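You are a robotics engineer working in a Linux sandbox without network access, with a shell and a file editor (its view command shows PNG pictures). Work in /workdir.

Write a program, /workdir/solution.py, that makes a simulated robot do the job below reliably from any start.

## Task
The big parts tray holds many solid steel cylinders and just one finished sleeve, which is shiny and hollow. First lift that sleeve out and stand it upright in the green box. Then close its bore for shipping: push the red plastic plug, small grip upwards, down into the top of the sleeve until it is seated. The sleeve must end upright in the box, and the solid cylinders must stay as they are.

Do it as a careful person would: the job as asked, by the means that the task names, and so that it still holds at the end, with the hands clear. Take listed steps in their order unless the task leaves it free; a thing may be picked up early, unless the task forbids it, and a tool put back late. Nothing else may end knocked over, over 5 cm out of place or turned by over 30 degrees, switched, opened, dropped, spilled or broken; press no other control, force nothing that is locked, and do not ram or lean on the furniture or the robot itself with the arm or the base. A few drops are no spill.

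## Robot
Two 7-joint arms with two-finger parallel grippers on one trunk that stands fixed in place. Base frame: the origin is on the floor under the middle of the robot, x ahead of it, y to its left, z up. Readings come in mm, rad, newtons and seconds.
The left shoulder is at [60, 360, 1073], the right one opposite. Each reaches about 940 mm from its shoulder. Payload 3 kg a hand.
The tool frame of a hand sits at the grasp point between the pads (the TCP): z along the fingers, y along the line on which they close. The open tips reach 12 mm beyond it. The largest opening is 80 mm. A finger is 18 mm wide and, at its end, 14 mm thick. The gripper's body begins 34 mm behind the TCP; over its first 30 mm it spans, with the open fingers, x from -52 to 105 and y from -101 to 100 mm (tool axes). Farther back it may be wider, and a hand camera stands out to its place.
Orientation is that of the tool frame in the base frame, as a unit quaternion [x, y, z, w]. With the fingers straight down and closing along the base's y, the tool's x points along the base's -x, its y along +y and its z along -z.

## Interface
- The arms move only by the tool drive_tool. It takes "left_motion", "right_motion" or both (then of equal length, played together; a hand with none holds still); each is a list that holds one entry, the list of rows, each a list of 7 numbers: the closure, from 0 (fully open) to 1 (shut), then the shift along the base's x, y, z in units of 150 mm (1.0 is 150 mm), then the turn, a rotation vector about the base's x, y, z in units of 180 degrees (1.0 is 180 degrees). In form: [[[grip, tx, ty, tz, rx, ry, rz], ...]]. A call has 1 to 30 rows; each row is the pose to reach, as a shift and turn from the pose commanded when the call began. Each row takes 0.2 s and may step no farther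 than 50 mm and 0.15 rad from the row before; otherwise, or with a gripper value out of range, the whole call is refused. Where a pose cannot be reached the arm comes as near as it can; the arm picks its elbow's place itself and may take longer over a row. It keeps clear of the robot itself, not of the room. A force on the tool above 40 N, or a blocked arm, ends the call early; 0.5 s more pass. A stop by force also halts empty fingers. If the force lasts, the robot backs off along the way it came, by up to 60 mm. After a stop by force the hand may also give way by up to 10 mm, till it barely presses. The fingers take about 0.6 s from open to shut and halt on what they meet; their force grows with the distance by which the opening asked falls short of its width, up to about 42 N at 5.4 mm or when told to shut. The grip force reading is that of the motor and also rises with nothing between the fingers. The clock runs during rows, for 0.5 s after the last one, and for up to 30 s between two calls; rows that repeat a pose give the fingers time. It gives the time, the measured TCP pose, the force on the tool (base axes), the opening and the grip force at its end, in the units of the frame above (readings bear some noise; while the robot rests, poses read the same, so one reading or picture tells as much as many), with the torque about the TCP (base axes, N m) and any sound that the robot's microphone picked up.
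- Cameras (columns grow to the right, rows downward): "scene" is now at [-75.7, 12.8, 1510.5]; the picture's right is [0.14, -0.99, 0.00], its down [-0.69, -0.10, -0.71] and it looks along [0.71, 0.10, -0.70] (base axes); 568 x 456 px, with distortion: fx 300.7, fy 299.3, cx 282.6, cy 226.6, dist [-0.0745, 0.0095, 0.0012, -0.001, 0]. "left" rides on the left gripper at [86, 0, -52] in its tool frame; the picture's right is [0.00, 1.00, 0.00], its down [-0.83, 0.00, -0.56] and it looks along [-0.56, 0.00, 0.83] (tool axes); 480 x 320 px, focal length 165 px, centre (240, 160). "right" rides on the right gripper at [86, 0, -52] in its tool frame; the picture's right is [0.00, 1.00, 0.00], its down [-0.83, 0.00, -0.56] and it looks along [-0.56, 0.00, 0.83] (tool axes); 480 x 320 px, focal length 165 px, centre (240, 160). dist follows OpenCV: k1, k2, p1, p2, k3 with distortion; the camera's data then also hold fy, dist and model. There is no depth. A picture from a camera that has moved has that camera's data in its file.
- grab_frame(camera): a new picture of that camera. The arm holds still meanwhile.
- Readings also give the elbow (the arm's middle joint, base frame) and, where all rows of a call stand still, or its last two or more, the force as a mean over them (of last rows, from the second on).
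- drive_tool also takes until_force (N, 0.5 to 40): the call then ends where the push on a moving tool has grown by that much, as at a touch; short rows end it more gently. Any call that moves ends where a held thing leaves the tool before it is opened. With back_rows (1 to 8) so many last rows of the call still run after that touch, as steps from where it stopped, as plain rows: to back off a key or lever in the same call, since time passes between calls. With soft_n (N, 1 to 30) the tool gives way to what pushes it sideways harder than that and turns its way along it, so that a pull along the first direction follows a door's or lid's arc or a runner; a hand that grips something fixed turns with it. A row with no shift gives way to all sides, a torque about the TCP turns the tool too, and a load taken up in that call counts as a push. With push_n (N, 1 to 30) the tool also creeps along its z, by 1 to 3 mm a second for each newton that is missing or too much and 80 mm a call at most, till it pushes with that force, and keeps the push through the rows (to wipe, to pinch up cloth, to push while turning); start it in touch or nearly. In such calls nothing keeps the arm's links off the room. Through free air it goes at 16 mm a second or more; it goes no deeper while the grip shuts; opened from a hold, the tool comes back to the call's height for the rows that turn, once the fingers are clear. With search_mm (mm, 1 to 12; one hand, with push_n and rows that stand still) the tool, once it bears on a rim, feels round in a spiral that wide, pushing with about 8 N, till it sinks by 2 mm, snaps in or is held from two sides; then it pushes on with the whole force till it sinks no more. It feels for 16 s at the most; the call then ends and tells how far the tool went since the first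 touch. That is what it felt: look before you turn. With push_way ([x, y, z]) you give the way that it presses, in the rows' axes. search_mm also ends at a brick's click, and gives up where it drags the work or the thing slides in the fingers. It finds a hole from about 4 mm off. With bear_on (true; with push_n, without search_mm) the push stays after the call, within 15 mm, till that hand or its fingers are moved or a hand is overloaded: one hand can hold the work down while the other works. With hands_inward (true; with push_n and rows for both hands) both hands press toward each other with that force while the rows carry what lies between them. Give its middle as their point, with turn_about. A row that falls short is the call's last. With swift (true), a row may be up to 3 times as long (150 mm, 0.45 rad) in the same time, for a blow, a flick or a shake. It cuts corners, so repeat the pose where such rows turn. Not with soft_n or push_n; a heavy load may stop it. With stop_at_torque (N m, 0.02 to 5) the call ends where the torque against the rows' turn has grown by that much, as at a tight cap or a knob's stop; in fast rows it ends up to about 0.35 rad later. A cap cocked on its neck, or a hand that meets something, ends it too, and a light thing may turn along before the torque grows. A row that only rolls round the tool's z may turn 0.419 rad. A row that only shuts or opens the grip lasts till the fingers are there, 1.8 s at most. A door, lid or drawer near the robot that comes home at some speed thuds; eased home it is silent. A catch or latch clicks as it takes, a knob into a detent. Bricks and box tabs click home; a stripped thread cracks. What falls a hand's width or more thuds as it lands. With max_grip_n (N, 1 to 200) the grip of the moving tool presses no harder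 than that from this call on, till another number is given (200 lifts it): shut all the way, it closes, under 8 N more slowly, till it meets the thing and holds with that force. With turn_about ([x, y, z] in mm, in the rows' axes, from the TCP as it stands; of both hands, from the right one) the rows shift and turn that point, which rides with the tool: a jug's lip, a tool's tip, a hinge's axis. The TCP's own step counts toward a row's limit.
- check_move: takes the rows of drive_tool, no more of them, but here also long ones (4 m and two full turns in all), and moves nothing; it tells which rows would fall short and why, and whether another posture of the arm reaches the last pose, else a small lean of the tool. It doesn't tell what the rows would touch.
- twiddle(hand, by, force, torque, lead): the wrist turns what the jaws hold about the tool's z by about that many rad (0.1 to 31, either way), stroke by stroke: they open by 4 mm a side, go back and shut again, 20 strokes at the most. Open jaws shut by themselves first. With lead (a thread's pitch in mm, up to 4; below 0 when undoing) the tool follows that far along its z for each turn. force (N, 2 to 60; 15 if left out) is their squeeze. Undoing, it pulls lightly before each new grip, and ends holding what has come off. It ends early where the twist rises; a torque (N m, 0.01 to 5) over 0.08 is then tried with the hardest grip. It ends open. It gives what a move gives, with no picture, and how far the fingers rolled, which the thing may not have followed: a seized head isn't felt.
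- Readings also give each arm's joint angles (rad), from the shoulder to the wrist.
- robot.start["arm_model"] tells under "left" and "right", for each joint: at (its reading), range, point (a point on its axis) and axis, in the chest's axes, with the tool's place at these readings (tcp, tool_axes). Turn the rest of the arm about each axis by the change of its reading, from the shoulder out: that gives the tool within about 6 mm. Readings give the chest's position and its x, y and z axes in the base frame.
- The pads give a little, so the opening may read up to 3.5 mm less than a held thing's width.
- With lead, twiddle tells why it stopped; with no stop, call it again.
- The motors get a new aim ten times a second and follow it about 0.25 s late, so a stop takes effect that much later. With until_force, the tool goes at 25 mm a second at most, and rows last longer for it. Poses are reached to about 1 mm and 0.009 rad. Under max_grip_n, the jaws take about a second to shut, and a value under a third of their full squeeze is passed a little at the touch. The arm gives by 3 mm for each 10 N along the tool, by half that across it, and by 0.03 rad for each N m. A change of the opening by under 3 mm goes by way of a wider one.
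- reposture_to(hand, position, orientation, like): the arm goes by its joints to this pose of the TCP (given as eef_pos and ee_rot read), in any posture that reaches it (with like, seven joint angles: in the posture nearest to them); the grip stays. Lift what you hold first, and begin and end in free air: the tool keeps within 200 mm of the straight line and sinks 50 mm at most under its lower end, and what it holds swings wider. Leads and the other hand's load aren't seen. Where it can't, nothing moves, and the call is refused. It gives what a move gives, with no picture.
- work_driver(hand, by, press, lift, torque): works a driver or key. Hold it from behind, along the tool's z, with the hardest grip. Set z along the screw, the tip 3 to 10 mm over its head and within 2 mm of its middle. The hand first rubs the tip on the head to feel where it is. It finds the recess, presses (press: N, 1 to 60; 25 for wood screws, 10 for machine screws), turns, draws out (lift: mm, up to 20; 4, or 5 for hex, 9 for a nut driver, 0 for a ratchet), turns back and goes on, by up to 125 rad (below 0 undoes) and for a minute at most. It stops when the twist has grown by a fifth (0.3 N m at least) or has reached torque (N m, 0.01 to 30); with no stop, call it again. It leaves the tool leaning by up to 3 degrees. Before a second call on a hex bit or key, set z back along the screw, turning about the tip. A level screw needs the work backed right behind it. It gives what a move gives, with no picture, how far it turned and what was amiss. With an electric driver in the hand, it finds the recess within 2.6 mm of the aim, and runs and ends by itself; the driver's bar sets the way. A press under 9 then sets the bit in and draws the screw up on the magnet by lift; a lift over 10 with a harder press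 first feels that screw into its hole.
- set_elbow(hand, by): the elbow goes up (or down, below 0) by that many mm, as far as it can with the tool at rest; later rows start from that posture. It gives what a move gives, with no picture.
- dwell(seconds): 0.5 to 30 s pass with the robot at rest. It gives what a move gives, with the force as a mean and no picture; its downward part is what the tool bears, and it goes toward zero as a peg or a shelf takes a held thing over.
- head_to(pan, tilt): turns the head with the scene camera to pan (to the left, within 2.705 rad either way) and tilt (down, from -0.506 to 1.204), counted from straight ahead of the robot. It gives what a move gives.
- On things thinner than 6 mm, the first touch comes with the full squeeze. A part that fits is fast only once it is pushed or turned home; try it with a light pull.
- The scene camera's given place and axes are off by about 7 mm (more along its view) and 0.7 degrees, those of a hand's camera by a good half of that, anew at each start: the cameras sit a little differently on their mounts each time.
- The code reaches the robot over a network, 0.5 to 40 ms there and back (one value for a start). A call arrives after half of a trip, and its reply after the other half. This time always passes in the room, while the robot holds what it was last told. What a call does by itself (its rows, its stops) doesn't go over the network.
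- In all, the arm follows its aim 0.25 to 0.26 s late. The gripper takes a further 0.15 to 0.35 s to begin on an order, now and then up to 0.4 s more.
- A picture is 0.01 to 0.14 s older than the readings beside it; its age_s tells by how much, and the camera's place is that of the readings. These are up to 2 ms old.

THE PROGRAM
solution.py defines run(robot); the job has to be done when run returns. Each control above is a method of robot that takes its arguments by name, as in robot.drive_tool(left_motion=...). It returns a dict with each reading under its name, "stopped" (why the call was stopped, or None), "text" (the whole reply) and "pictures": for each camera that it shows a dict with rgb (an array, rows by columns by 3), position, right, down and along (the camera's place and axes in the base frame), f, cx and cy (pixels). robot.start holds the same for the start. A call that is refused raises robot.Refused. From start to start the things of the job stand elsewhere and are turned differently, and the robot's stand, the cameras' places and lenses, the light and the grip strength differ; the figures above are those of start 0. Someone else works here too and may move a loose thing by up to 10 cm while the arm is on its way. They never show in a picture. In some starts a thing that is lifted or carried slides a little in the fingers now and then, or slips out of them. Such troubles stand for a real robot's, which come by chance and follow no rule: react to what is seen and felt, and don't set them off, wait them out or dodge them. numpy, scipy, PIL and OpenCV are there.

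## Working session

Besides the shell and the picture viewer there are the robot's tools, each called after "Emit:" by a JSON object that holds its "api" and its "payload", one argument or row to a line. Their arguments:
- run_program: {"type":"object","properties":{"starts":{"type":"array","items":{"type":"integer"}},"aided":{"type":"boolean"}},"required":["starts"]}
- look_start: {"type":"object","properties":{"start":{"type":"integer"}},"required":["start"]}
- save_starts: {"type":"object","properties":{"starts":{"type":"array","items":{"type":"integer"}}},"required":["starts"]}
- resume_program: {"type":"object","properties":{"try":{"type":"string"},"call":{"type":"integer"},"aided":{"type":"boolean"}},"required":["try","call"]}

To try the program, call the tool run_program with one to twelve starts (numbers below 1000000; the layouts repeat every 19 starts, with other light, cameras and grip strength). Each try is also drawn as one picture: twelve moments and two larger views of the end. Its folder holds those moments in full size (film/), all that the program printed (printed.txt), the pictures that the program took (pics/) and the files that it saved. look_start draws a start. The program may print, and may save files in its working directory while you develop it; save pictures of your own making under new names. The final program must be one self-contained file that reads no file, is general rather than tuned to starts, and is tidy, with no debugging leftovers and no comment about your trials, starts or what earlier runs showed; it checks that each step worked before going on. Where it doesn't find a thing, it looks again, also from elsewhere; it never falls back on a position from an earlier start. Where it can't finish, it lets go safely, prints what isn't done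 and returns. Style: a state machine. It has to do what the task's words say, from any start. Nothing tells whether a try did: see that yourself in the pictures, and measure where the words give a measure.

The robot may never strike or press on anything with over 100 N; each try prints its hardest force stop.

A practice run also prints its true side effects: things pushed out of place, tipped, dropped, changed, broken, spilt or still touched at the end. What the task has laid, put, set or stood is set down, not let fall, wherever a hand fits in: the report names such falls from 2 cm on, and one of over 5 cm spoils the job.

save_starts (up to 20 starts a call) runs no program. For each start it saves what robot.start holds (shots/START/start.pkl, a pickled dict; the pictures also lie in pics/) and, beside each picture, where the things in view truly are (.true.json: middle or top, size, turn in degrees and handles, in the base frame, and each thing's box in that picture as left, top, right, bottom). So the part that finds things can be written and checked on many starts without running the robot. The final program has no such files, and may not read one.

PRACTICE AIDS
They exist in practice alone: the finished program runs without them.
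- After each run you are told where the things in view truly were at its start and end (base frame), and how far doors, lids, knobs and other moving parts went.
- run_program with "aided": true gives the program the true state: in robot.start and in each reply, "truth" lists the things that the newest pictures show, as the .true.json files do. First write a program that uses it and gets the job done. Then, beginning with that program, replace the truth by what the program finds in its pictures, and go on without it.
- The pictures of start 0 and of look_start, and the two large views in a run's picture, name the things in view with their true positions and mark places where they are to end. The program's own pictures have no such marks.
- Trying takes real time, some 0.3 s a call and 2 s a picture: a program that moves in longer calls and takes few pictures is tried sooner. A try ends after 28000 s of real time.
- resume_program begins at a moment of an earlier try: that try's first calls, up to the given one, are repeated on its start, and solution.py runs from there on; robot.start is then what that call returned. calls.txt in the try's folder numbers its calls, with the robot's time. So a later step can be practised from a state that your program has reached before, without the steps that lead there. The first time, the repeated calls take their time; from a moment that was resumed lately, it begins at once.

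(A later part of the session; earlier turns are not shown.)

```bash
cd /workdir; ls; ls src dev runs | head -120; wc -l src/*; cat src/build.sh
```

```text
__pycache__
dev
pics
runs
shots
solution.py
src
start0
summ.py
dev:
aided.py
brief.py
events.py
find.py
holds.py
lib.py
mont.py
mot.py
mounts.pkl
pads.py
pads2.py
rec.sh
s1.py
show.sh
sol.py
t1.py
t10.py
t11.py
t12.py
t13.py
t14.py
t15.py
t16.py
t17.py
t18.py
t19.py
t2.py
t20.py
t21.py
t22.py
t23.py
t24.py
t25.py
t26.py
t27.py
t28.py
t29.py
t3.py
t30.py
t4.py
t5.py
t6.py
t7.py
t8.py
t9.py
vis.py

runs:
002_start0
003_start0
004_start1
004_start11
004_start12
004_start14
004_start17
004_start3
004_start5
004_start9
005_start21
005_start23
005_start25
005_start26
005_start27
005_start29
005_start30
005_start32
005_start34
005_start35
005_start37
005_start38
006_start0
007_start18
008_start2
008_start4
009_start4
010_start4
011_start4
012_start10
012_start13
012_start15
012_start16
012_start19
012_start20
012_start22
012_start24
012_start28
012_start6
012_start7
012_start8
013_start0
014_start40
014_start41
014_start43
015_start40
015_start41
015_start43
015_start44
016_start2
017_start16
017_start24
017_start28
017_start46
017_start47
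017_start7

src:
a_head.py
b_vis.py
build.sh
c_arm.py
d_job.py
p1.py
p2.py
p3.py
z_dev.py
   66 src/a_head.py
  448 src/b_vis.py
    6 src/build.sh
  164 src/c_arm.py
  552 src/d_job.py
   19 src/p1.py
   39 src/p2.py
   54 src/p3.py
   28 src/z_dev.py
 1376 total
#!/bin/bash
cd /workdir/src
if [ "$1" = final ]; then cat a_head.py b_vis.py c_arm.py d_job.py | grep -v '^ *note(' > ../solution.py
else cat a_head.py b_vis.py c_arm.py d_job.py $@ z_dev.py > ../solution.py; fi
cat a_head.py b_vis.py c_arm.py d_job.py z_dev.py > ../dev/sol.py
python -m py_compile ../solution.py
```

```bash
cd /workdir; cat src/a_head.py src/c_arm.py
```

```text
"""Stand the finished sleeve in the green box and close its bore with the red plug.

Lengths are in mm and angles in rad, in the robot's base frame. The file has three parts: finding things in
pictures, moving an arm, and the state machine that does the job.
"""
from collections import Counter, namedtuple
from itertools import islice, product

import cv2
import numpy as np
from scipy.ndimage import map_coordinates
from scipy.optimize import least_squares, minimize
from scipy.spatial.transform import Rotation

UP = np.array([0.0, 0.0, 1.0])
FINGERS_DOWN = Rotation.from_quat([0, 1, 0, 0])

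BENCH_Z = 735.0
TOPS_Z = BENCH_Z + 60
BOX_SIZE = np.array([150.0, 110.0, 55.0])
BOX_FLOOR_Z = BENCH_Z + 4
SLEEVE_HEIGHT, SLEEVE_WIDTH = 58.0, 34.0
PLUG_HEIGHT, PLUG_SHAFT, PLUG_FLANGE = 36.0, 18.0, 19.7
GRIP_WIDTH, FLANGE_WIDTH = 11.5, 30.0
# Shaft, flange and grip, each from one (height, radius) to another.
PLUG_PARTS = (((0.0, 8.6), (18.0, 9.5)), ((18.0, 14.7), (21.4, 14.7)), ((20.0, 5.85), (36.0, 5.85)))
PLUG_TILTS = (0.0, 1.25, 2.13)
# Where a lying thing can be held: distance from its foot, turn of the hand from square across it, width there.
SLEEVE_HOLDS = [(along, turn, SLEEVE_WIDTH) for along in (45, 29, 15) for turn in (0, np.pi)]
SLEEVE_HOLDS += [(29, turn, SLEEVE_HEIGHT) for turn in (-np.pi / 2, np.pi / 2)]
PLUG_HOLDS = [(along, turn, width) for along, width in ((34, GRIP_WIDTH), (20, FLANGE_WIDTH)) for turn in (0, np.pi)]
PLUG_HOLDS += [(18, turn, PLUG_HEIGHT + 3) for turn in (-np.pi / 2, np.pi / 2)]
PAD = np.array([[x, y, z] for x in (-9.0, 9.0) for y in (0.0, 8.6) for z in (-5.6, 9.3)])

CARRY_Z = BENCH_Z + 125
LOOKOUT_Z = BENCH_Z + 245
PARK = {"left": (480, 480, 1030), "right": (480, -400, 1030)}
LOOKOUTS = (("right", 450, -40), ("right", 450, 170), ("right", 670, 40), ("right", 700, -180), ("right", 700, -400))
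MORE_LOOKOUTS = (("right", 790, -290), ("left", 720, 130), ("left", 700, 380), ("left", 450, 400))

# The middle of a thing's lower end, and the direction from there to its upper end.
Pose = namedtuple("Pose", "foot axis")
# A way to take a thing: the hand's pose and opening, the thing's width and its pose in the tool's frame, and the
# lean of the hand that would stand it upright, if there is one.
Grasp = namedtuple("Grasp", "pos angles opening width held standing_lean")


def unit(v):
    return np.asarray(v, float) / np.linalg.norm(v)


def heading(angle):
    return np.array([np.cos(angle), np.sin(angle), 0.0])


def apart(a, b):
    """Level distance between places."""
    return np.linalg.norm(np.asarray(a)[..., :2] - np.asarray(b)[..., :2], axis=-1)


def circle(axis, count=24):
    u = unit(np.cross(axis, [0.3, 0.8, 0.52]))
    angles = np.linspace(0, 2 * np.pi, count, endpoint=False)[:, None]
    return np.cos(angles) * u + np.sin(angles) * np.cross(axis, u)


# -------------------------------------------------------------------------------------------------------- arms

def tool_rotation(yaw, lean):
    """Fingers down, then leaned toward the heading `yaw`; the camera is on the side away from that heading."""
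    return Rotation.from_euler("ZY", [yaw, -lean]) * FINGERS_DOWN


def hand_points(opening):
    """Points on the fingers, body, camera and wrist, in the tool's frame."""
    fingers = [[x, side * (opening / 2 + y), z] for side in (-1, 1) for x in (-9, 9)
               for y, z in ((0, 12), (14, 12), (15, 0), (19, -10), (26, -20), (33, -30))]
    body = [[x, y, -34 - 0.5 * max(abs(x) - 35, 0)] for x in range(-50, 51, 20) for y in range(-100, 101, 20)]
    camera = [[x, y, -40] for x in (70, 85, 100) for y in (-20, 0, 20)]
    wrist = [[-55 + abs(y) / 4, y, z] for y in range(-100, 101, 20) for z in range(-60, -261, -20)]
    return np.array(fingers + body + camera + wrist)


def hand_at(pos, angles, opening):
    return pos + tool_rotation(*angles).apply(hand_points(opening))


def standing_lean(held, parts, opening):
    """The lean that stands the held thing on its foot, near enough, with the hand above the bench; or None."""
    leans = np.arange(-1.22, 0.75, 0.03)
    ups = np.array([-np.sin(leans), 0 * leans, -np.cos(leans)])
    free = (hand_points(opening) @ ups).min(axis=0) > (np.vstack(parts(held)) @ ups).min(axis=0) + 4
    upright = free * (held.axis @ ups)
    return leans[upright.argmax()] if upright.max() > 0.95 else None


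class Arm:
    """One arm, moved in straight lines to poses given as a place and the angles (yaw, lean)."""

    def __init__(self, robot, side):
        self.robot, self.side, self.reading = robot, side, robot.start
        self.shoulder = np.add(robot.start["chest position"], robot.start["arm_model"][side]["point"][0])
        across = self.rot.apply([0, 1, 0])
        self.angles = np.array([np.arctan2(-across[0], across[1]), 0.0])
        self.width = 80.0
        self.mounts = []

    @property
    def pos(self):
        return np.array(self.reading[self.side + "_eef_pos"])

    @property
    def rot(self):
        return Rotation.from_quat(self.reading[self.side + "_ee_rot"])

    @property
    def opening(self):
        return self.reading[self.side + "_opening"]

    def holds(self, width):
        return self.width == 0 and width - 5 < self.opening < width + 1.5

    def bearing(self, point):
        return np.arctan2(point[1] - self.shoulder[1], point[0] - self.shoulder[0])

    def reaches(self, pos, angles):
        """Whether the wrist stays within the length of the arm."""
        fingers = tool_rotation(*angles).apply(UP)
        wrist = pos - 207 * fingers - self.shoulder
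        along = wrist @ fingers
        return np.hypot(along, np.linalg.norm(wrist - along * fingers) - 88) < 700

    def can_follow(self, stops):
        """Whether the robot finds the whole way through these (place, angles) within reach."""
        knots = [np.append(pos, angles) for pos, angles in [(self.pos, self.angles), *stops]]
        way = np.vstack([np.linspace(a, b, 8)[1:] for a, b in zip(knots, knots[1:])])
        rows = self.rows([(knot[:3], tool_rotation(*knot[3:])) for knot in way])
        return "every row is in reach" in self.robot.check_move(**{self.side + "_motion": [rows]})["text"]

    def yaws(self, pos):
        """Headings over the range that the wrist can roll through at that place."""
        return self.bearing(pos) + (0.78 if self.side == "right" else -0.78) + np.linspace(-2.7, 2.7, 13)

    def nearest_yaw(self, yaw, pos):
        """The same heading within that range, or the nearest one."""
        low, middle, high = self.yaws(pos)[::6]
        return np.clip(middle + (yaw - middle + np.pi) % (2 * np.pi) - np.pi, low, high)

    def rows(self, poses):
        return [[1 - self.width / 80, *(pos - self.pos) / 150, *(rot * self.rot.inv()).as_rotvec() / np.pi]
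                for pos, rot in poses]

    def drive(self, rows, **options):
        self.reading = self.robot.drive_tool(**{self.side + "_motion": [rows]}, **options)
        return not self.reading["stopped"]

    def move(self, pos=None, angles=None, step=35.0, **options):
        """Returns False if something stopped the move."""
        pos = self.pos if pos is None else np.asarray(pos, float)
        angles = self.angles if angles is None else np.asarray(angles, float)
        for _ in range(8):
            slack = (self.rot * tool_rotation(*self.angles).inv()).as_rotvec()
            turn = np.abs(angles - self.angles).sum() + np.linalg.norm(slack)
            count = int(1 + max(np.linalg.norm(pos - self.pos) / step, turn / 0.12))
            shares = np.arange(1, min(count, 22) + 1) / count
            way = [self.angles + (angles - self.angles) * k for k in shares]
            poses = [(self.pos + (pos - self.pos) * k, Rotation.from_rotvec(slack * (1 - k)) * tool_rotation(*a))
                     for k, a in zip(shares, way)]
            if not self.drive(self.rows(poses + poses[-1:]), **options):
                self.angles = min([self.angles] + way, key=lambda a: (tool_rotation(*a) * self.rot.inv()).magnitude())
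                return False
            self.angles = way[-1]
            if shares[-1] == 1:
                return True
        return False

    def place(self, pos, angles=None, within=1.2, **options):
        """Move, and take out what is left of the error. Returns False if the pose was not reached."""
        for _ in range(4):
            if not self.move(pos, angles, **options):
                return False
            if np.linalg.norm(self.pos - pos) < within:
                break
        return np.linalg.norm(self.pos - pos) < within + 3

    def rise(self, z, **options):
        return self.pos[2] > z - 5 or self.move([*self.pos[:2], z], **options)

    def lower(self, pos, force):
        """Go gently to that place. Returns True if the hand met something on the way."""
        return not self.move(pos, step=3.0, until_force=force)

    def press(self, force, **options):
        return self.drive([[1 - self.width / 80, 0, 0, 0, 0, 0, 0]] * 7, push_n=force, push_way=[0, 0, -1], **options)

    def ease_off(self):
        """Take back the give of the arm, so that it no longer presses down."""
        give = 0.3 * max(self.reading[self.side + "_wrist_force"][2], 0.0)
        self.drive([[1 - self.width / 80, 0, 0, give / 150, 0, 0, 0]] * 3)

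    def set_fingers(self, width):
        self.width = width
        self.drive([[1 - width / 80, 0, 0, 0, 0, 0, 0]] * 5)

    def look(self, picture=None):
        view = View(picture or self.robot.grab_frame(camera=self.side)["pictures"][self.side])
        if self.width > 0 and len(self.mounts) < 7:
            quality, error = measure_mount(view, self.pos, self.rot, self.opening)
            if quality > 0.5:
                self.mounts.append(error)
        if self.mounts:
            view.remount(np.median(self.mounts, axis=0))
        view.hide_hand(self.pos, self.rot, self.opening)
        return view

    def look_at(self, point, offset, lean=None):
        """Bring the point to that offset in the tool's frame and take a picture."""
        options = [(yaw, tilt) for tilt in (np.arange(0, 0.5, 0.08) if lean is None else [lean])
                   for yaw in (0.0, self.bearing(point))]
        poses = [(point - tool_rotation(*angles).apply(offset), angles) for angles in options]
        self.move(*next((pose for pose in poses if self.reaches(*pose)), poses[-1]), step=25.0)
        return self.look()

    def park(self):
        if apart(self.pos, PARK[self.side]) > 20:
            self.rise(CARRY_Z + 40)
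            self.width = 80.0
            self.move(PARK[self.side], (0, 0))
```

```bash
cd /workdir; cat src/b_vis.py
```

```text
# ---------------------------------------------------------------------------------------------------- pictures

class View:
    """One picture, white balanced and free of distortion, with its camera's geometry."""

    def __init__(self, picture):
        self.axes = np.array([picture["right"], picture["down"], picture["along"]], float)
        self.origin = np.array(picture["position"], float)
        self.focal = np.array([picture["f"], picture.get("fy", picture["f"])])
        self.centre = np.array([picture["cx"], picture["cy"]])
        rgb = picture["rgb"].astype(np.float32)
        if "dist" in picture:
            matrix = np.diag([*self.focal, 1.0])
            matrix[:2, 2] = self.centre
            rgb = cv2.undistort(rgb, matrix, np.array(picture["dist"], float))
        high, low = rgb.max(axis=2), rgb.min(axis=2)
        pale = rgb[(high < 1.35 * low) & (low > 50) & (high < 250)]
        if len(pale) > 500:
            rgb = rgb / np.median(pale / pale.mean(axis=1, keepdims=True), axis=0)
        self.rgb = rgb
        self.log_rgb = np.log(rgb + 10)

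    def project(self, points):
        local = (np.asarray(points) - self.origin) @ self.axes.T
        return self.centre + self.focal * local[..., :2] / np.maximum(local[..., 2:], 1.0)

    def on_level(self, pixel, z):
        ray = np.append((pixel - self.centre) / self.focal, 1.0) @ self.axes
        return self.origin + ray * (z - self.origin[2]) / min(ray[2], -1e-6)

    def scale(self, point):
        """Pixels to the millimetre at that point."""
        return self.focal[0] / max((point - self.origin) @ self.axes[2], 1.0)

    def sample(self, image, points):
        """The image's values at a grid of points in the room; not a number outside the picture."""
        pixels = self.project(points).astype(np.float32)
        return cv2.remap(image, pixels[..., 0], pixels[..., 1], cv2.INTER_LINEAR, borderValue=[np.nan] * 4)

    def remount(self, error):
        """Correct the camera's place by a shift along its axes and a roll (in 1/50 rad)."""
        self.origin = self.origin + error[:3] @ self.axes
        self.axes = Rotation.from_rotvec([0, 0, error[3] / 50]).as_matrix().T @ self.axes

    def hide_hand(self, hand_pos, hand_rot, opening):
        mask = np.zeros(self.rgb.shape[:2], np.uint8)
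        for side in (-1, 1):
            finger = [[x, side * (opening / 2 + y), z] for x in (-11, 11)
                      for y, z in ((-1, 12), (15, 12), (-1, -8), (8, -36), (36, -36))]
            cv2.fillConvexPoly(mask, cv2.convexHull(np.int32(self.project(hand_pos + hand_rot.apply(finger)))), 1)
        mask[-28:] = 1
        self.log_rgb[mask > 0] = np.nan


def measure_mount(view, hand_pos, hand_rot, opening):
    """Quality and value of a hand camera's error on its mount, from the outline of the two black pads."""
    grey = cv2.GaussianBlur(view.rgb.mean(axis=2), (0, 0), 0.6) + 5
    steps = np.linspace(0.1, 0.9, 7)[:, None, None]
    probes = []
    for side in (-1, 1):
        pad = (hand_pos + hand_rot.apply((PAD + [0, opening / 2, 0]) * [1, side, 1]) - view.origin) @ view.axes.T
        flat = pad[:, :2] / pad[:, 2:]
        col, row = np.int32(view.centre + view.focal * flat.mean(axis=0))
        black = cv2.blur(grey, (13, 19))[row - 16:row + 17, col - 18:col + 19].min()
        corners = pad[cv2.convexHull(flat.astype(np.float32), returnPoints=False)[:, 0]]
        ends = np.roll(corners, -1, axis=0)
        edges = ends[:, :2] / ends[:, 2:] - corners[:, :2] / corners[:, 2:]
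        normals = edges[:, ::-1] * [1, -1] / np.linalg.norm(edges, axis=1, keepdims=True)
        probes.append((np.clip(grey / black - 1.1, 0, 1), corners + steps * (ends - corners), normals))

    def contrast(error, reach):
        total = 0.0
        for light, points, normals in probes:
            local = (points - error[:3]) @ Rotation.from_rotvec([0, 0, error[3] / 50]).as_matrix()
            pixels = view.centre + view.focal * local[..., :2] / local[..., 2:]
            for sign in (1, -1):
                probe = pixels + sign * reach * normals
                total += sign * map_coordinates(light, [probe[..., 1], probe[..., 0]], order=1).mean()
        return total / 2

    error = max((np.array([x, y, z, 0.0]) for x in range(-8, 9, 2) for y in range(-8, 9, 2) for z in (-6, 0, 6)),
                key=lambda e: contrast(e, 4.0))
    for reach in (3.0, 1.3):
        error = minimize(lambda e: -contrast(e, reach), error, method="Nelder-Mead",
                         options={"initial_simplex": error + np.eye(5, 4), "xatol": 0.02, "fatol": 1e-4}).x
    return contrast(error, 3.0), error


def patches(view, colour):
    """Area, middle and outline pixels of each red or green patch, largest first."""
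    r, g, b = np.moveaxis(cv2.GaussianBlur(view.rgb, (0, 0), 0.5), 2, 0)
    if colour == "red":
        strength, mask = r - b, (r > 1.6 * g + 8) & (r > 1.6 * b + 8)
    else:
        strength, mask = g - r, (g > 1.25 * r + 4) & (g > 1.1 * b + 2)
    _, labels, stats, middles = cv2.connectedComponentsWithStats(mask.astype(np.uint8))
    found = []
    for k in 1 + np.argsort(-stats[1:, 4])[:10]:
        if stats[k, 4] < 12:
            break
        corner = np.maximum(stats[k, :2] - 5, 0)
        window = np.s_[corner[1]:corner[1] + stats[k, 3] + 10, corner[0]:corner[0] + stats[k, 2] + 10]
        own = (labels[window] == k).astype(np.uint8)
        near = cv2.dilate(own, np.ones((5, 5)))
        full = cv2.dilate(strength[window] * own, np.ones((7, 7)))
        level = cv2.resize(near * strength[window] / np.maximum(full, 15), None, fx=3, fy=3)
        contours = cv2.findContours((level > 0.45).astype(np.uint8), cv2.RETR_EXTERNAL, cv2.CHAIN_APPROX_NONE)[0]
        if contours:
            outline = (max(contours, key=len)[:, 0] - 1) / 3 + corner
            outline = outline[::1 + len(outline) // 200]
            inside = np.all((outline > 2) & (outline < np.array(mask.shape[::-1]) - 3), axis=1)
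            found.append((stats[k, 4], middles[k], outline[inside]))
    return found


def outline_gap(view, parts, pixels):
    """How far pixels lie outside the outline of a body made of convex parts."""
    gaps = []
    for part in parts:
        hull = view.project(part)
        hull = hull[cv2.convexHull(hull.astype(np.float32), returnPoints=False)[:, 0]]
        edges = np.roll(hull, -1, axis=0) - hull
        normals = edges[:, ::-1] * [1, -1] / (np.linalg.norm(edges, axis=1, keepdims=True) + 1e-9)
        gaps.append((pixels @ normals.T - (hull * normals).sum(axis=1)).max(axis=1))
    return np.min(gaps, axis=0)


def outline_area(view, parts):
    """Pixels of the picture that a body made of convex parts covers."""
    canvas = np.zeros(2 * np.array(view.rgb.shape[:2]), np.uint8)
    for part in parts:
        cv2.fillConvexPoly(canvas, cv2.convexHull(np.int32(2 * np.clip(view.project(part), -3000, 3000))), 1)
    return max(np.count_nonzero(canvas) / 4, 1.0)


def box_corners(x, y, yaw):
    corners = [[sx * (BOX_SIZE[0] / 2 - a), sy * (BOX_SIZE[1] / 2 - b), z] for sx in (-1, 1) for sy in (-1, 1)
               for a, b in ((0, 4), (4, 0)) for z in (0, BOX_SIZE[2])]
    return Rotation.from_rotvec(UP * yaw).apply(corners) + [x, y, BENCH_Z]


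def outside_box(points, box):
    """How far points lie outside the box's walls, seen from above; below zero within them."""
    local = (np.asarray(points)[..., :2] - box[:2]) @ Rotation.from_rotvec(UP * box[2]).as_matrix()[:2, :2]
    return (np.abs(local) - BOX_SIZE[:2] / 2).max(axis=-1)


def find_box(view):
    """(x, y, yaw) of the green box, or None."""
    for area, middle, outline in patches(view, "green"):
        guess = view.on_level(middle, BENCH_Z + 25)
        if len(outline) < 20 or np.linalg.norm(guess[:2]) > 1100:
            continue
        if not 0.25 < area / outline_area(view, [box_corners(*guess[:2], 0.8)]) < 1.6:
            continue

        def misfit(p):
            gaps = outline_gap(view, [box_corners(p[0], p[1], p[2] / 60)], outline) / view.scale(guess)
            return np.where(gaps > 0, gaps, -2 * np.sqrt(np.log1p(gaps ** 2 / 4)))

        fit = min((least_squares(misfit, [*guess[:2], 60 * yaw], max_nfev=25) for yaw in (0.1, 0.9, 1.7, 2.5)),
                  key=lambda f: f.cost)
        box = fit.x / [1, 1, 60]
        shown = np.isfinite(view.sample(view.rgb[..., 0], box_corners(*box)[None, 1::2])).mean()
        filled = area / outline_area(view, [box_corners(*box)])
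        if shown > 0.7 and filled > 0.55 and np.median(np.abs(fit.fun)) < 3.5:
            return box
    return None


def plug_parts(pose):
    rim = circle(pose.axis)
    return [np.vstack([pose.foot + height * pose.axis + radius * rim for height, radius in part])
            for part in PLUG_PARTS]


def sleeve_parts(pose):
    rim = SLEEVE_WIDTH / 2 * circle(pose.axis)
    return [np.vstack([pose.foot + rim, pose.foot + SLEEVE_HEIGHT * pose.axis + rim])]


def middle_of(sleeve):
    return sleeve.foot + SLEEVE_HEIGHT / 2 * sleeve.axis


def resting_plug(x, y, yaw, tilt, floor):
    """The plug at rest on a floor, with its flange over (x, y)."""
    axis = np.sin(tilt) * heading(yaw) + np.cos(tilt) * UP
    lowest = min(height * axis[2] - radius * np.sin(tilt) for part in PLUG_PARTS for height, radius in part)
    return Pose(np.array([x - PLUG_FLANGE * axis[0], y - PLUG_FLANGE * axis[1], floor - lowest]), axis)


def find_plugs(view, floor=BENCH_Z, tilts=PLUG_TILTS):
    """A pose for each red patch that has the plug's size and outline, best first."""
    found = []
    for area, middle, outline in patches(view, "red"):
        guess = view.on_level(middle, floor + PLUG_SHAFT)
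        if len(outline) < 8 or np.linalg.norm(guess[:2]) > 1050:
            continue
        if not 0.35 < area / outline_area(view, plug_parts(Pose(guess - PLUG_SHAFT * UP, UP))) < 2.0:
            continue
        outline, fits = outline[::1 + len(outline) // 60], []
        for tilt in tilts:
            def pose(p):
                return resting_plug(p[0], p[1], p[2] / 15, tilt, floor)

            for yaw in np.arange(6 if tilt else 1) * 1.05:
                fit = least_squares(lambda p: outline_gap(view, plug_parts(pose(p)), outline), [*guess[:2], 15 * yaw],
                                    loss="soft_l1", max_nfev=12, ftol=1e-2)
                fits.append((np.abs(fit.fun).mean() + (0.1 if tilt else 0), pose(fit.x)))
        best = min(fits, key=lambda f: f[0])
        if best[0] < 0.5 + view.scale(guess):
            found.append(best)
    return [pose for _, pose in sorted(found, key=lambda f: f[0])]


def plug_is_at(view, pose):
    """Whether red fills much of the plug's outline at that pose and stays within it; a part may be hidden."""
    parts = plug_parts(pose)
    return any(area > 0.25 * outline_area(view, parts) and len(outline) > 8
               and np.percentile(outline_gap(view, parts, outline), 90) < 3 * view.scale(pose.foot)
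               for area, _, outline in patches(view, "red"))


def find_held_plug(view, hand_pos, hand_rot, held):
    """The plug's pose in the tool's frame, now that it may have slid from `held`; or None."""
    def slid(shift):
        return Pose(held.foot + [0, shift[0], 0] - shift[1] * held.axis, held.axis)

    def parts(shift):
        return [hand_pos + hand_rot.apply(part) for part in plug_parts(slid(shift))]

    expected = view.project(hand_pos + hand_rot.apply(held.foot + 15 * held.axis))
    near = [outline for _, middle, outline in patches(view, "red") if np.linalg.norm(middle - expected) < 35]
    if not near:
        return None
    outline = near[0][near[0][:, 1] < view.project(hand_pos + hand_rot.apply([9, 0, 14]))[1]]
    if len(outline) < 15:
        return None
    fit = least_squares(lambda shift: outline_gap(view, parts(shift), outline), np.zeros(2), loss="soft_l1")
    return slid(fit.x) if np.abs(fit.fun).mean() < 2.0 else None


def disc(radius):
    return cv2.getStructuringElement(cv2.MORPH_ELLIPSE, (2 * radius + 1, 2 * radius + 1))


class Plan:
    """Part of the room seen from above, on which pictures are laid out at a chosen height."""

    def __init__(self, centre, half, cell):
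        steps = [c + np.arange(-h, h + cell, cell) for c, h in zip(centre, np.broadcast_to(half, 2))]
        self.cell = cell
        self.xy = np.stack(np.meshgrid(*steps), axis=-1)

    def points(self, z, offset=0.0):
        return np.dstack([self.xy + offset, np.full(self.xy.shape[:2], z)])

    def lay(self, view, image, z, blur):
        return cv2.GaussianBlur(view.sample(image, self.points(z)), (0, 0), blur / self.cell)

    def shifted(self, image, offset):
        """For each cell, the value at that offset from it."""
        return cv2.warpAffine(image, np.column_stack([np.eye(2), offset[:2] / self.cell]), image.shape[1::-1],
                              flags=cv2.INTER_LINEAR | cv2.WARP_INVERSE_MAP, borderValue=[np.nan] * 4)

    def around(self, image, radius, count=16):
        """For each cell, the values on a circle about it."""
        return np.array([self.shifted(image, radius * heading(2 * np.pi * k / count)) for k in range(count)])

    def at(self, image, points):
        cells = (np.asarray(points)[..., :2] - self.xy[0, 0]) / self.cell
        return map_coordinates(image, [cells[..., 1], cells[..., 0]], order=1, mode="nearest")

    def peaks(self, score, least, spacing):
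        """The places at which the score peaks above that value, highest first."""
        found = (score > least) & (score == cv2.dilate(score, disc(round(spacing / self.cell))))
        return self.xy[found][np.argsort(-score[found])]

    def best(self, score):
        """The highest score and its place, to a fraction of a cell."""
        score = np.pad(np.nan_to_num(score, nan=-9.0), 1, constant_values=-9.0)
        row, col = np.unravel_index(np.argmax(score[1:-1, 1:-1]), self.xy.shape[:2])
        fractions = [np.clip((c - a) / (2 * max(2 * b - a - c, 1e-9)), -0.5, 0.5)
                     for a, b, c in (score[row + 1, col:col + 3], score[row:row + 3, col + 1])]
        return score[row + 1, col + 1], self.xy[row, col] + self.cell * np.array(fractions)


def weaker_half(sectors):
    """Mean of the weaker half of the sectors, so that only whole circles score."""
    pairs = np.sort((sectors + np.roll(sectors, 1, axis=0)) / 2, axis=0)
    return np.where(np.isnan(pairs[-1]), np.nan, pairs[:len(pairs) // 2].mean(axis=0))


def bore_score(view, plan):
    """Log odds of a grey rim with sharp edges round a darker bore, at the height of the standing parts."""
    red, green, blue = cv2.split(plan.lay(view, view.log_rgb, TOPS_Z, 0.9))
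    bore = weaker_half(plan.around(red, 12.8) - plan.around(red, 9.6))
    edge = np.tanh(8 * (plan.around(red, 15.2) - plan.around(red, 18.5)))
    tint = plan.around(np.abs(red - green) + np.abs(red - blue), 14).mean(axis=0)
    return (6.3 * np.log(np.maximum(bore, 0) + 0.02) - 3.9 * np.log(tint + 0.02)
            + (12.9 * np.abs(edge) + 3.4 * edge).mean(axis=0) - 6.1)


def blank_score(view, plan):
    """From -1 to 1: how well an even, grey disc with a sharp edge tops a tan side."""
    red, green, blue = np.moveaxis(view.log_rgb, 2, 0)
    tan = np.clip(cv2.GaussianBlur(np.minimum(red - blue, 2 * (green - blue)), (0, 0), 0.8), -0.3, 0.3)
    away = apart(plan.xy, view.origin)
    toward = (view.origin[:2] - plan.xy) / np.maximum(away, 1)[..., None]
    side = np.array([view.sample(tan, plan.points(z, 15 * toward + across * toward[..., ::-1] * [1, -1]))
                     for z in BENCH_Z + np.array([51, 38, 23, 7]) for across in (-8, 8)])
    step = np.tanh(6 * (side[:2].mean(axis=0) - plan.lay(view, tan, TOPS_Z, 6.0)))
    light = plan.lay(view, blue - np.nanpercentile(blue, 75), TOPS_Z, 1.5)
    top = np.concatenate([plan.around(light, 6, 4), plan.around(light, 12.5, 8)])
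    edge = np.tanh(8 * np.abs(plan.around(light, 22, 12) - top.mean(axis=0))).mean(axis=0)
    score = 10.5 * side.mean(axis=0) + 1.3 * (step + top.mean(axis=0)) - 4 * top.std(axis=0) + 2.5 * edge - 3.4
    return np.where(away > 0.25 * (view.origin[2] - TOPS_Z), np.tanh(score), np.nan)


def change_score(view, earlier, plan):
    """High where something grey and uneven has appeared since an earlier picture from the same place."""
    now, before = (plan.lay(v, v.log_rgb, BENCH_Z + 20, 2.0) for v in (view, earlier))
    unseen = np.isnan(now + before).any(axis=2)
    level = np.nanmedian(now - before)
    red, green, was = (np.where(unseen, 0, layer) for layer in (now[..., 0], now[..., 1], before[..., 0] + level))
    change = np.abs(red - np.clip(red, cv2.erode(was, disc(2)), cv2.dilate(was, disc(2))))
    uneven = cv2.morphologyEx(red, cv2.MORPH_GRADIENT, disc(3))
    score = np.tanh(6 * change) * np.tanh(3 * uneven) * (np.abs(red - green) < 0.2)
    return np.where(unseen, np.nan, cv2.GaussianBlur(score, (0, 0), 5))


def find_standing_sleeve(view, near, within):
    """Log odds and pose of the likeliest standing sleeve near a place."""
    plan = Plan(near, within + 22, 1.5)
    odds, middle = plan.best(np.where(apart(plan.xy, near) < within, bore_score(view, plan), np.nan))
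    note("bore", odds, middle)
    return odds, Pose(np.append(middle, TOPS_Z - SLEEVE_HEIGHT), UP)


def lying_score(log_rgb):
    """Log odds of a sleeve that lies with its top to the right, in an image with a cell to the millimetre."""
    def at(image, along, across=0):
        return np.roll(image, (-across, -along), (0, 1))

    def most(image, length, width):
        return cv2.dilate(image, np.ones((width, length)))

    def dip(image, reach):
        return np.minimum(at(image, reach), at(image, -reach)) - image

    red, green, blue = np.moveaxis(np.nan_to_num(log_rgb, nan=4.0), 2, 0)
    sharp, soft = (cv2.GaussianBlur(red, (0, 0), blur) for blur in (0.8, 1.5))
    lengthwise, crosswise = np.abs(at(sharp, 2) - at(sharp, -2)), np.abs(at(sharp, 0, 2) - at(sharp, 0, -2))
    wall = at(cv2.blur(sharp, (29, 1)), -11)
    end, side = cv2.blur(lengthwise, (1, 9)), cv2.blur(crosswise, (45, 1))
    sheen = cv2.blur(wall, (1, 15)) - (at(wall, 0, 14) + at(wall, 0, -14)) / 2 + 0.15
    streaks = cv2.blur(np.abs(at(wall, 0, 2) - at(wall, 0, -2)), (1, 23))
    roughness = at(cv2.blur(lengthwise, (27, 23)), -11)
    hole = at(most(np.minimum(dip(soft, 6), np.maximum(at(soft, 0, 6), at(soft, 0, -6)) - soft), 3, 27), 8)
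    groove = at(most(cv2.blur(np.clip(dip(sharp, 3), -0.03, 0.2), (1, 19)), 7, 1), 20)
    foot = np.sqrt(np.abs(at(end, -29, 8) * at(end, -29, -8)))
    flanks = np.sqrt(np.abs(at(side, -4, 16) * at(side, -4, -16)))
    tint = cv2.blur(np.abs(red - green) + np.abs(red - blue), (45, 25))
    cues = ((sheen, 4.6), (streaks, 1.5), (roughness, -6.3), (hole, 3.1), (groove, 3.3), (foot, 2.2), (flanks, 2.0),
            (tint, -3.2))
    score = sum(weight * np.log(np.maximum(cue, 0) + 0.02) for cue, weight in cues) - 2.4
    return np.where(most(np.isnan(log_rgb[..., 0]).astype(np.uint8), 65, 35), -99.0, score)


def find_lying_sleeve(view, near, within, floor):
    """Log odds and pose of the likeliest lying sleeve near a place."""
    axis_z, surface_z = floor + SLEEVE_WIDTH / 2, floor + SLEEVE_WIDTH - 2

    def best_for(yaw, centre, half):
        steps = np.arange(-half - 36.0, half + 37.0)
        points = np.append(centre[:2], surface_z) + steps[:, None] * heading(yaw)
        points = points + steps[:, None, None] * heading(yaw + np.pi / 2)
        score = lying_score(view.sample(view.log_rgb, points))[36:-36, 36:-36]
        return score.max(), yaw, points[36:-36, 36:-36].reshape(-1, 3)[score.argmax()]

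    _, yaw, place = max((best_for(yaw, near, within) for yaw in np.radians(range(0, 360, 10))), key=lambda b: b[0])
    odds, yaw, place = max((best_for(yaw + k * 0.04, place, 4) for k in range(-3, 4)), key=lambda b: b[0])
    axis, middle = heading(yaw), view.on_level(view.project(place), axis_z)
    note("lying", odds, middle, np.degrees(yaw))
    return odds, Pose(middle + ((place - middle) @ axis - SLEEVE_HEIGHT / 2) * axis, axis)


def find_rim_in_box(view, box):
    """Middle of the sleeve's top, a grey ring against the green, or None."""
    z = BOX_FLOOR_Z + SLEEVE_HEIGHT
    plan = Plan(box, 100, 1.5)
    image = plan.lay(view, view.log_rgb[..., 0], z, 1.2)
    rim = plan.around(image, 14)
    score = weaker_half(np.minimum(rim - plan.around(image, 7.5), rim - plan.around(image, 21)))
    quality, middle = plan.best(np.where(outside_box(plan.xy, box) < -12, score, np.nan))
    note("rim", quality, middle)
    if quality < 0.15:
        return None
    plan = Plan(middle, 24, 0.5)
    image = plan.lay(view, view.log_rgb[..., 0], z, 0.6)
    bore, inner, outer, beyond = (plan.around(image, radius, 32) for radius in (10.0, 12.4, 15.6, 18.0))
    far_side = np.array([heading(k * np.pi / 16)[:2] @ (middle - view.origin[:2]) > 0 for k in range(32)])
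    edges = np.where(far_side[:, None, None], outer - beyond, inner - bore)
    return np.append(plan.best(np.tanh(2 * edges).mean(axis=0))[1], z)


class Pool:
    """The mean of maps from several views, in which steep views count most."""

    def __init__(self, plan, unseen, power=2):
        self.plan, self.power = plan, power
        self.weight = np.full(plan.xy.shape[:2], 0.015, np.float32)
        self.mean = np.full_like(self.weight, unseen)

    def add(self, view, values):
        slope = apart(self.plan.xy, view.origin) / (view.origin[2] - TOPS_Z)
        weight = np.isfinite(values) / (1 + slope ** 2) ** self.power
        self.weight += weight
        self.mean += weight / self.weight * np.nan_to_num(values - self.mean)


class Bench:
    """What the hand cameras have shown of the bench: where it bears, and where solid cylinders stand."""

    def __init__(self):
        self.plan = Plan((640, 0), (420, 680), 2.5)
        self.discs, self.shade = Pool(self.plan, -1), Pool(self.plan, -1, power=3)
        self.blanks = np.empty((0, 2))

    def add(self, view):
        shade = self.plan.lay(view, view.log_rgb.max(axis=2), BENCH_Z, 2.0)
        self.shade.add(view, shade - np.nanpercentile(shade, 80))
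        self.discs.add(view, blank_score(view, self.plan))
        self.blanks = self.plan.peaks(self.discs.mean, 0.15, 22)

    def void(self, spread):
        """From 0 to 1: how much of the square round each cell is the dark drop beside the bench, or unseen."""
        dark = cv2.morphologyEx((self.shade.mean < -0.45).astype(np.float32), cv2.MORPH_OPEN, disc(12))
        return cv2.blur(dark, (int(spread / self.plan.cell) + 1,) * 2)

    def level_spots(self):
        """Places where the bench is bright and plain all round, so that a thing can be set down."""
        darkest = cv2.erode(self.shade.mean, disc(12))
        plain = (darkest > -0.4) & (cv2.dilate(self.shade.mean, disc(12)) - darkest < 0.2)
        return self.plan.xy[::8, ::8][plain[::8, ::8]]
```

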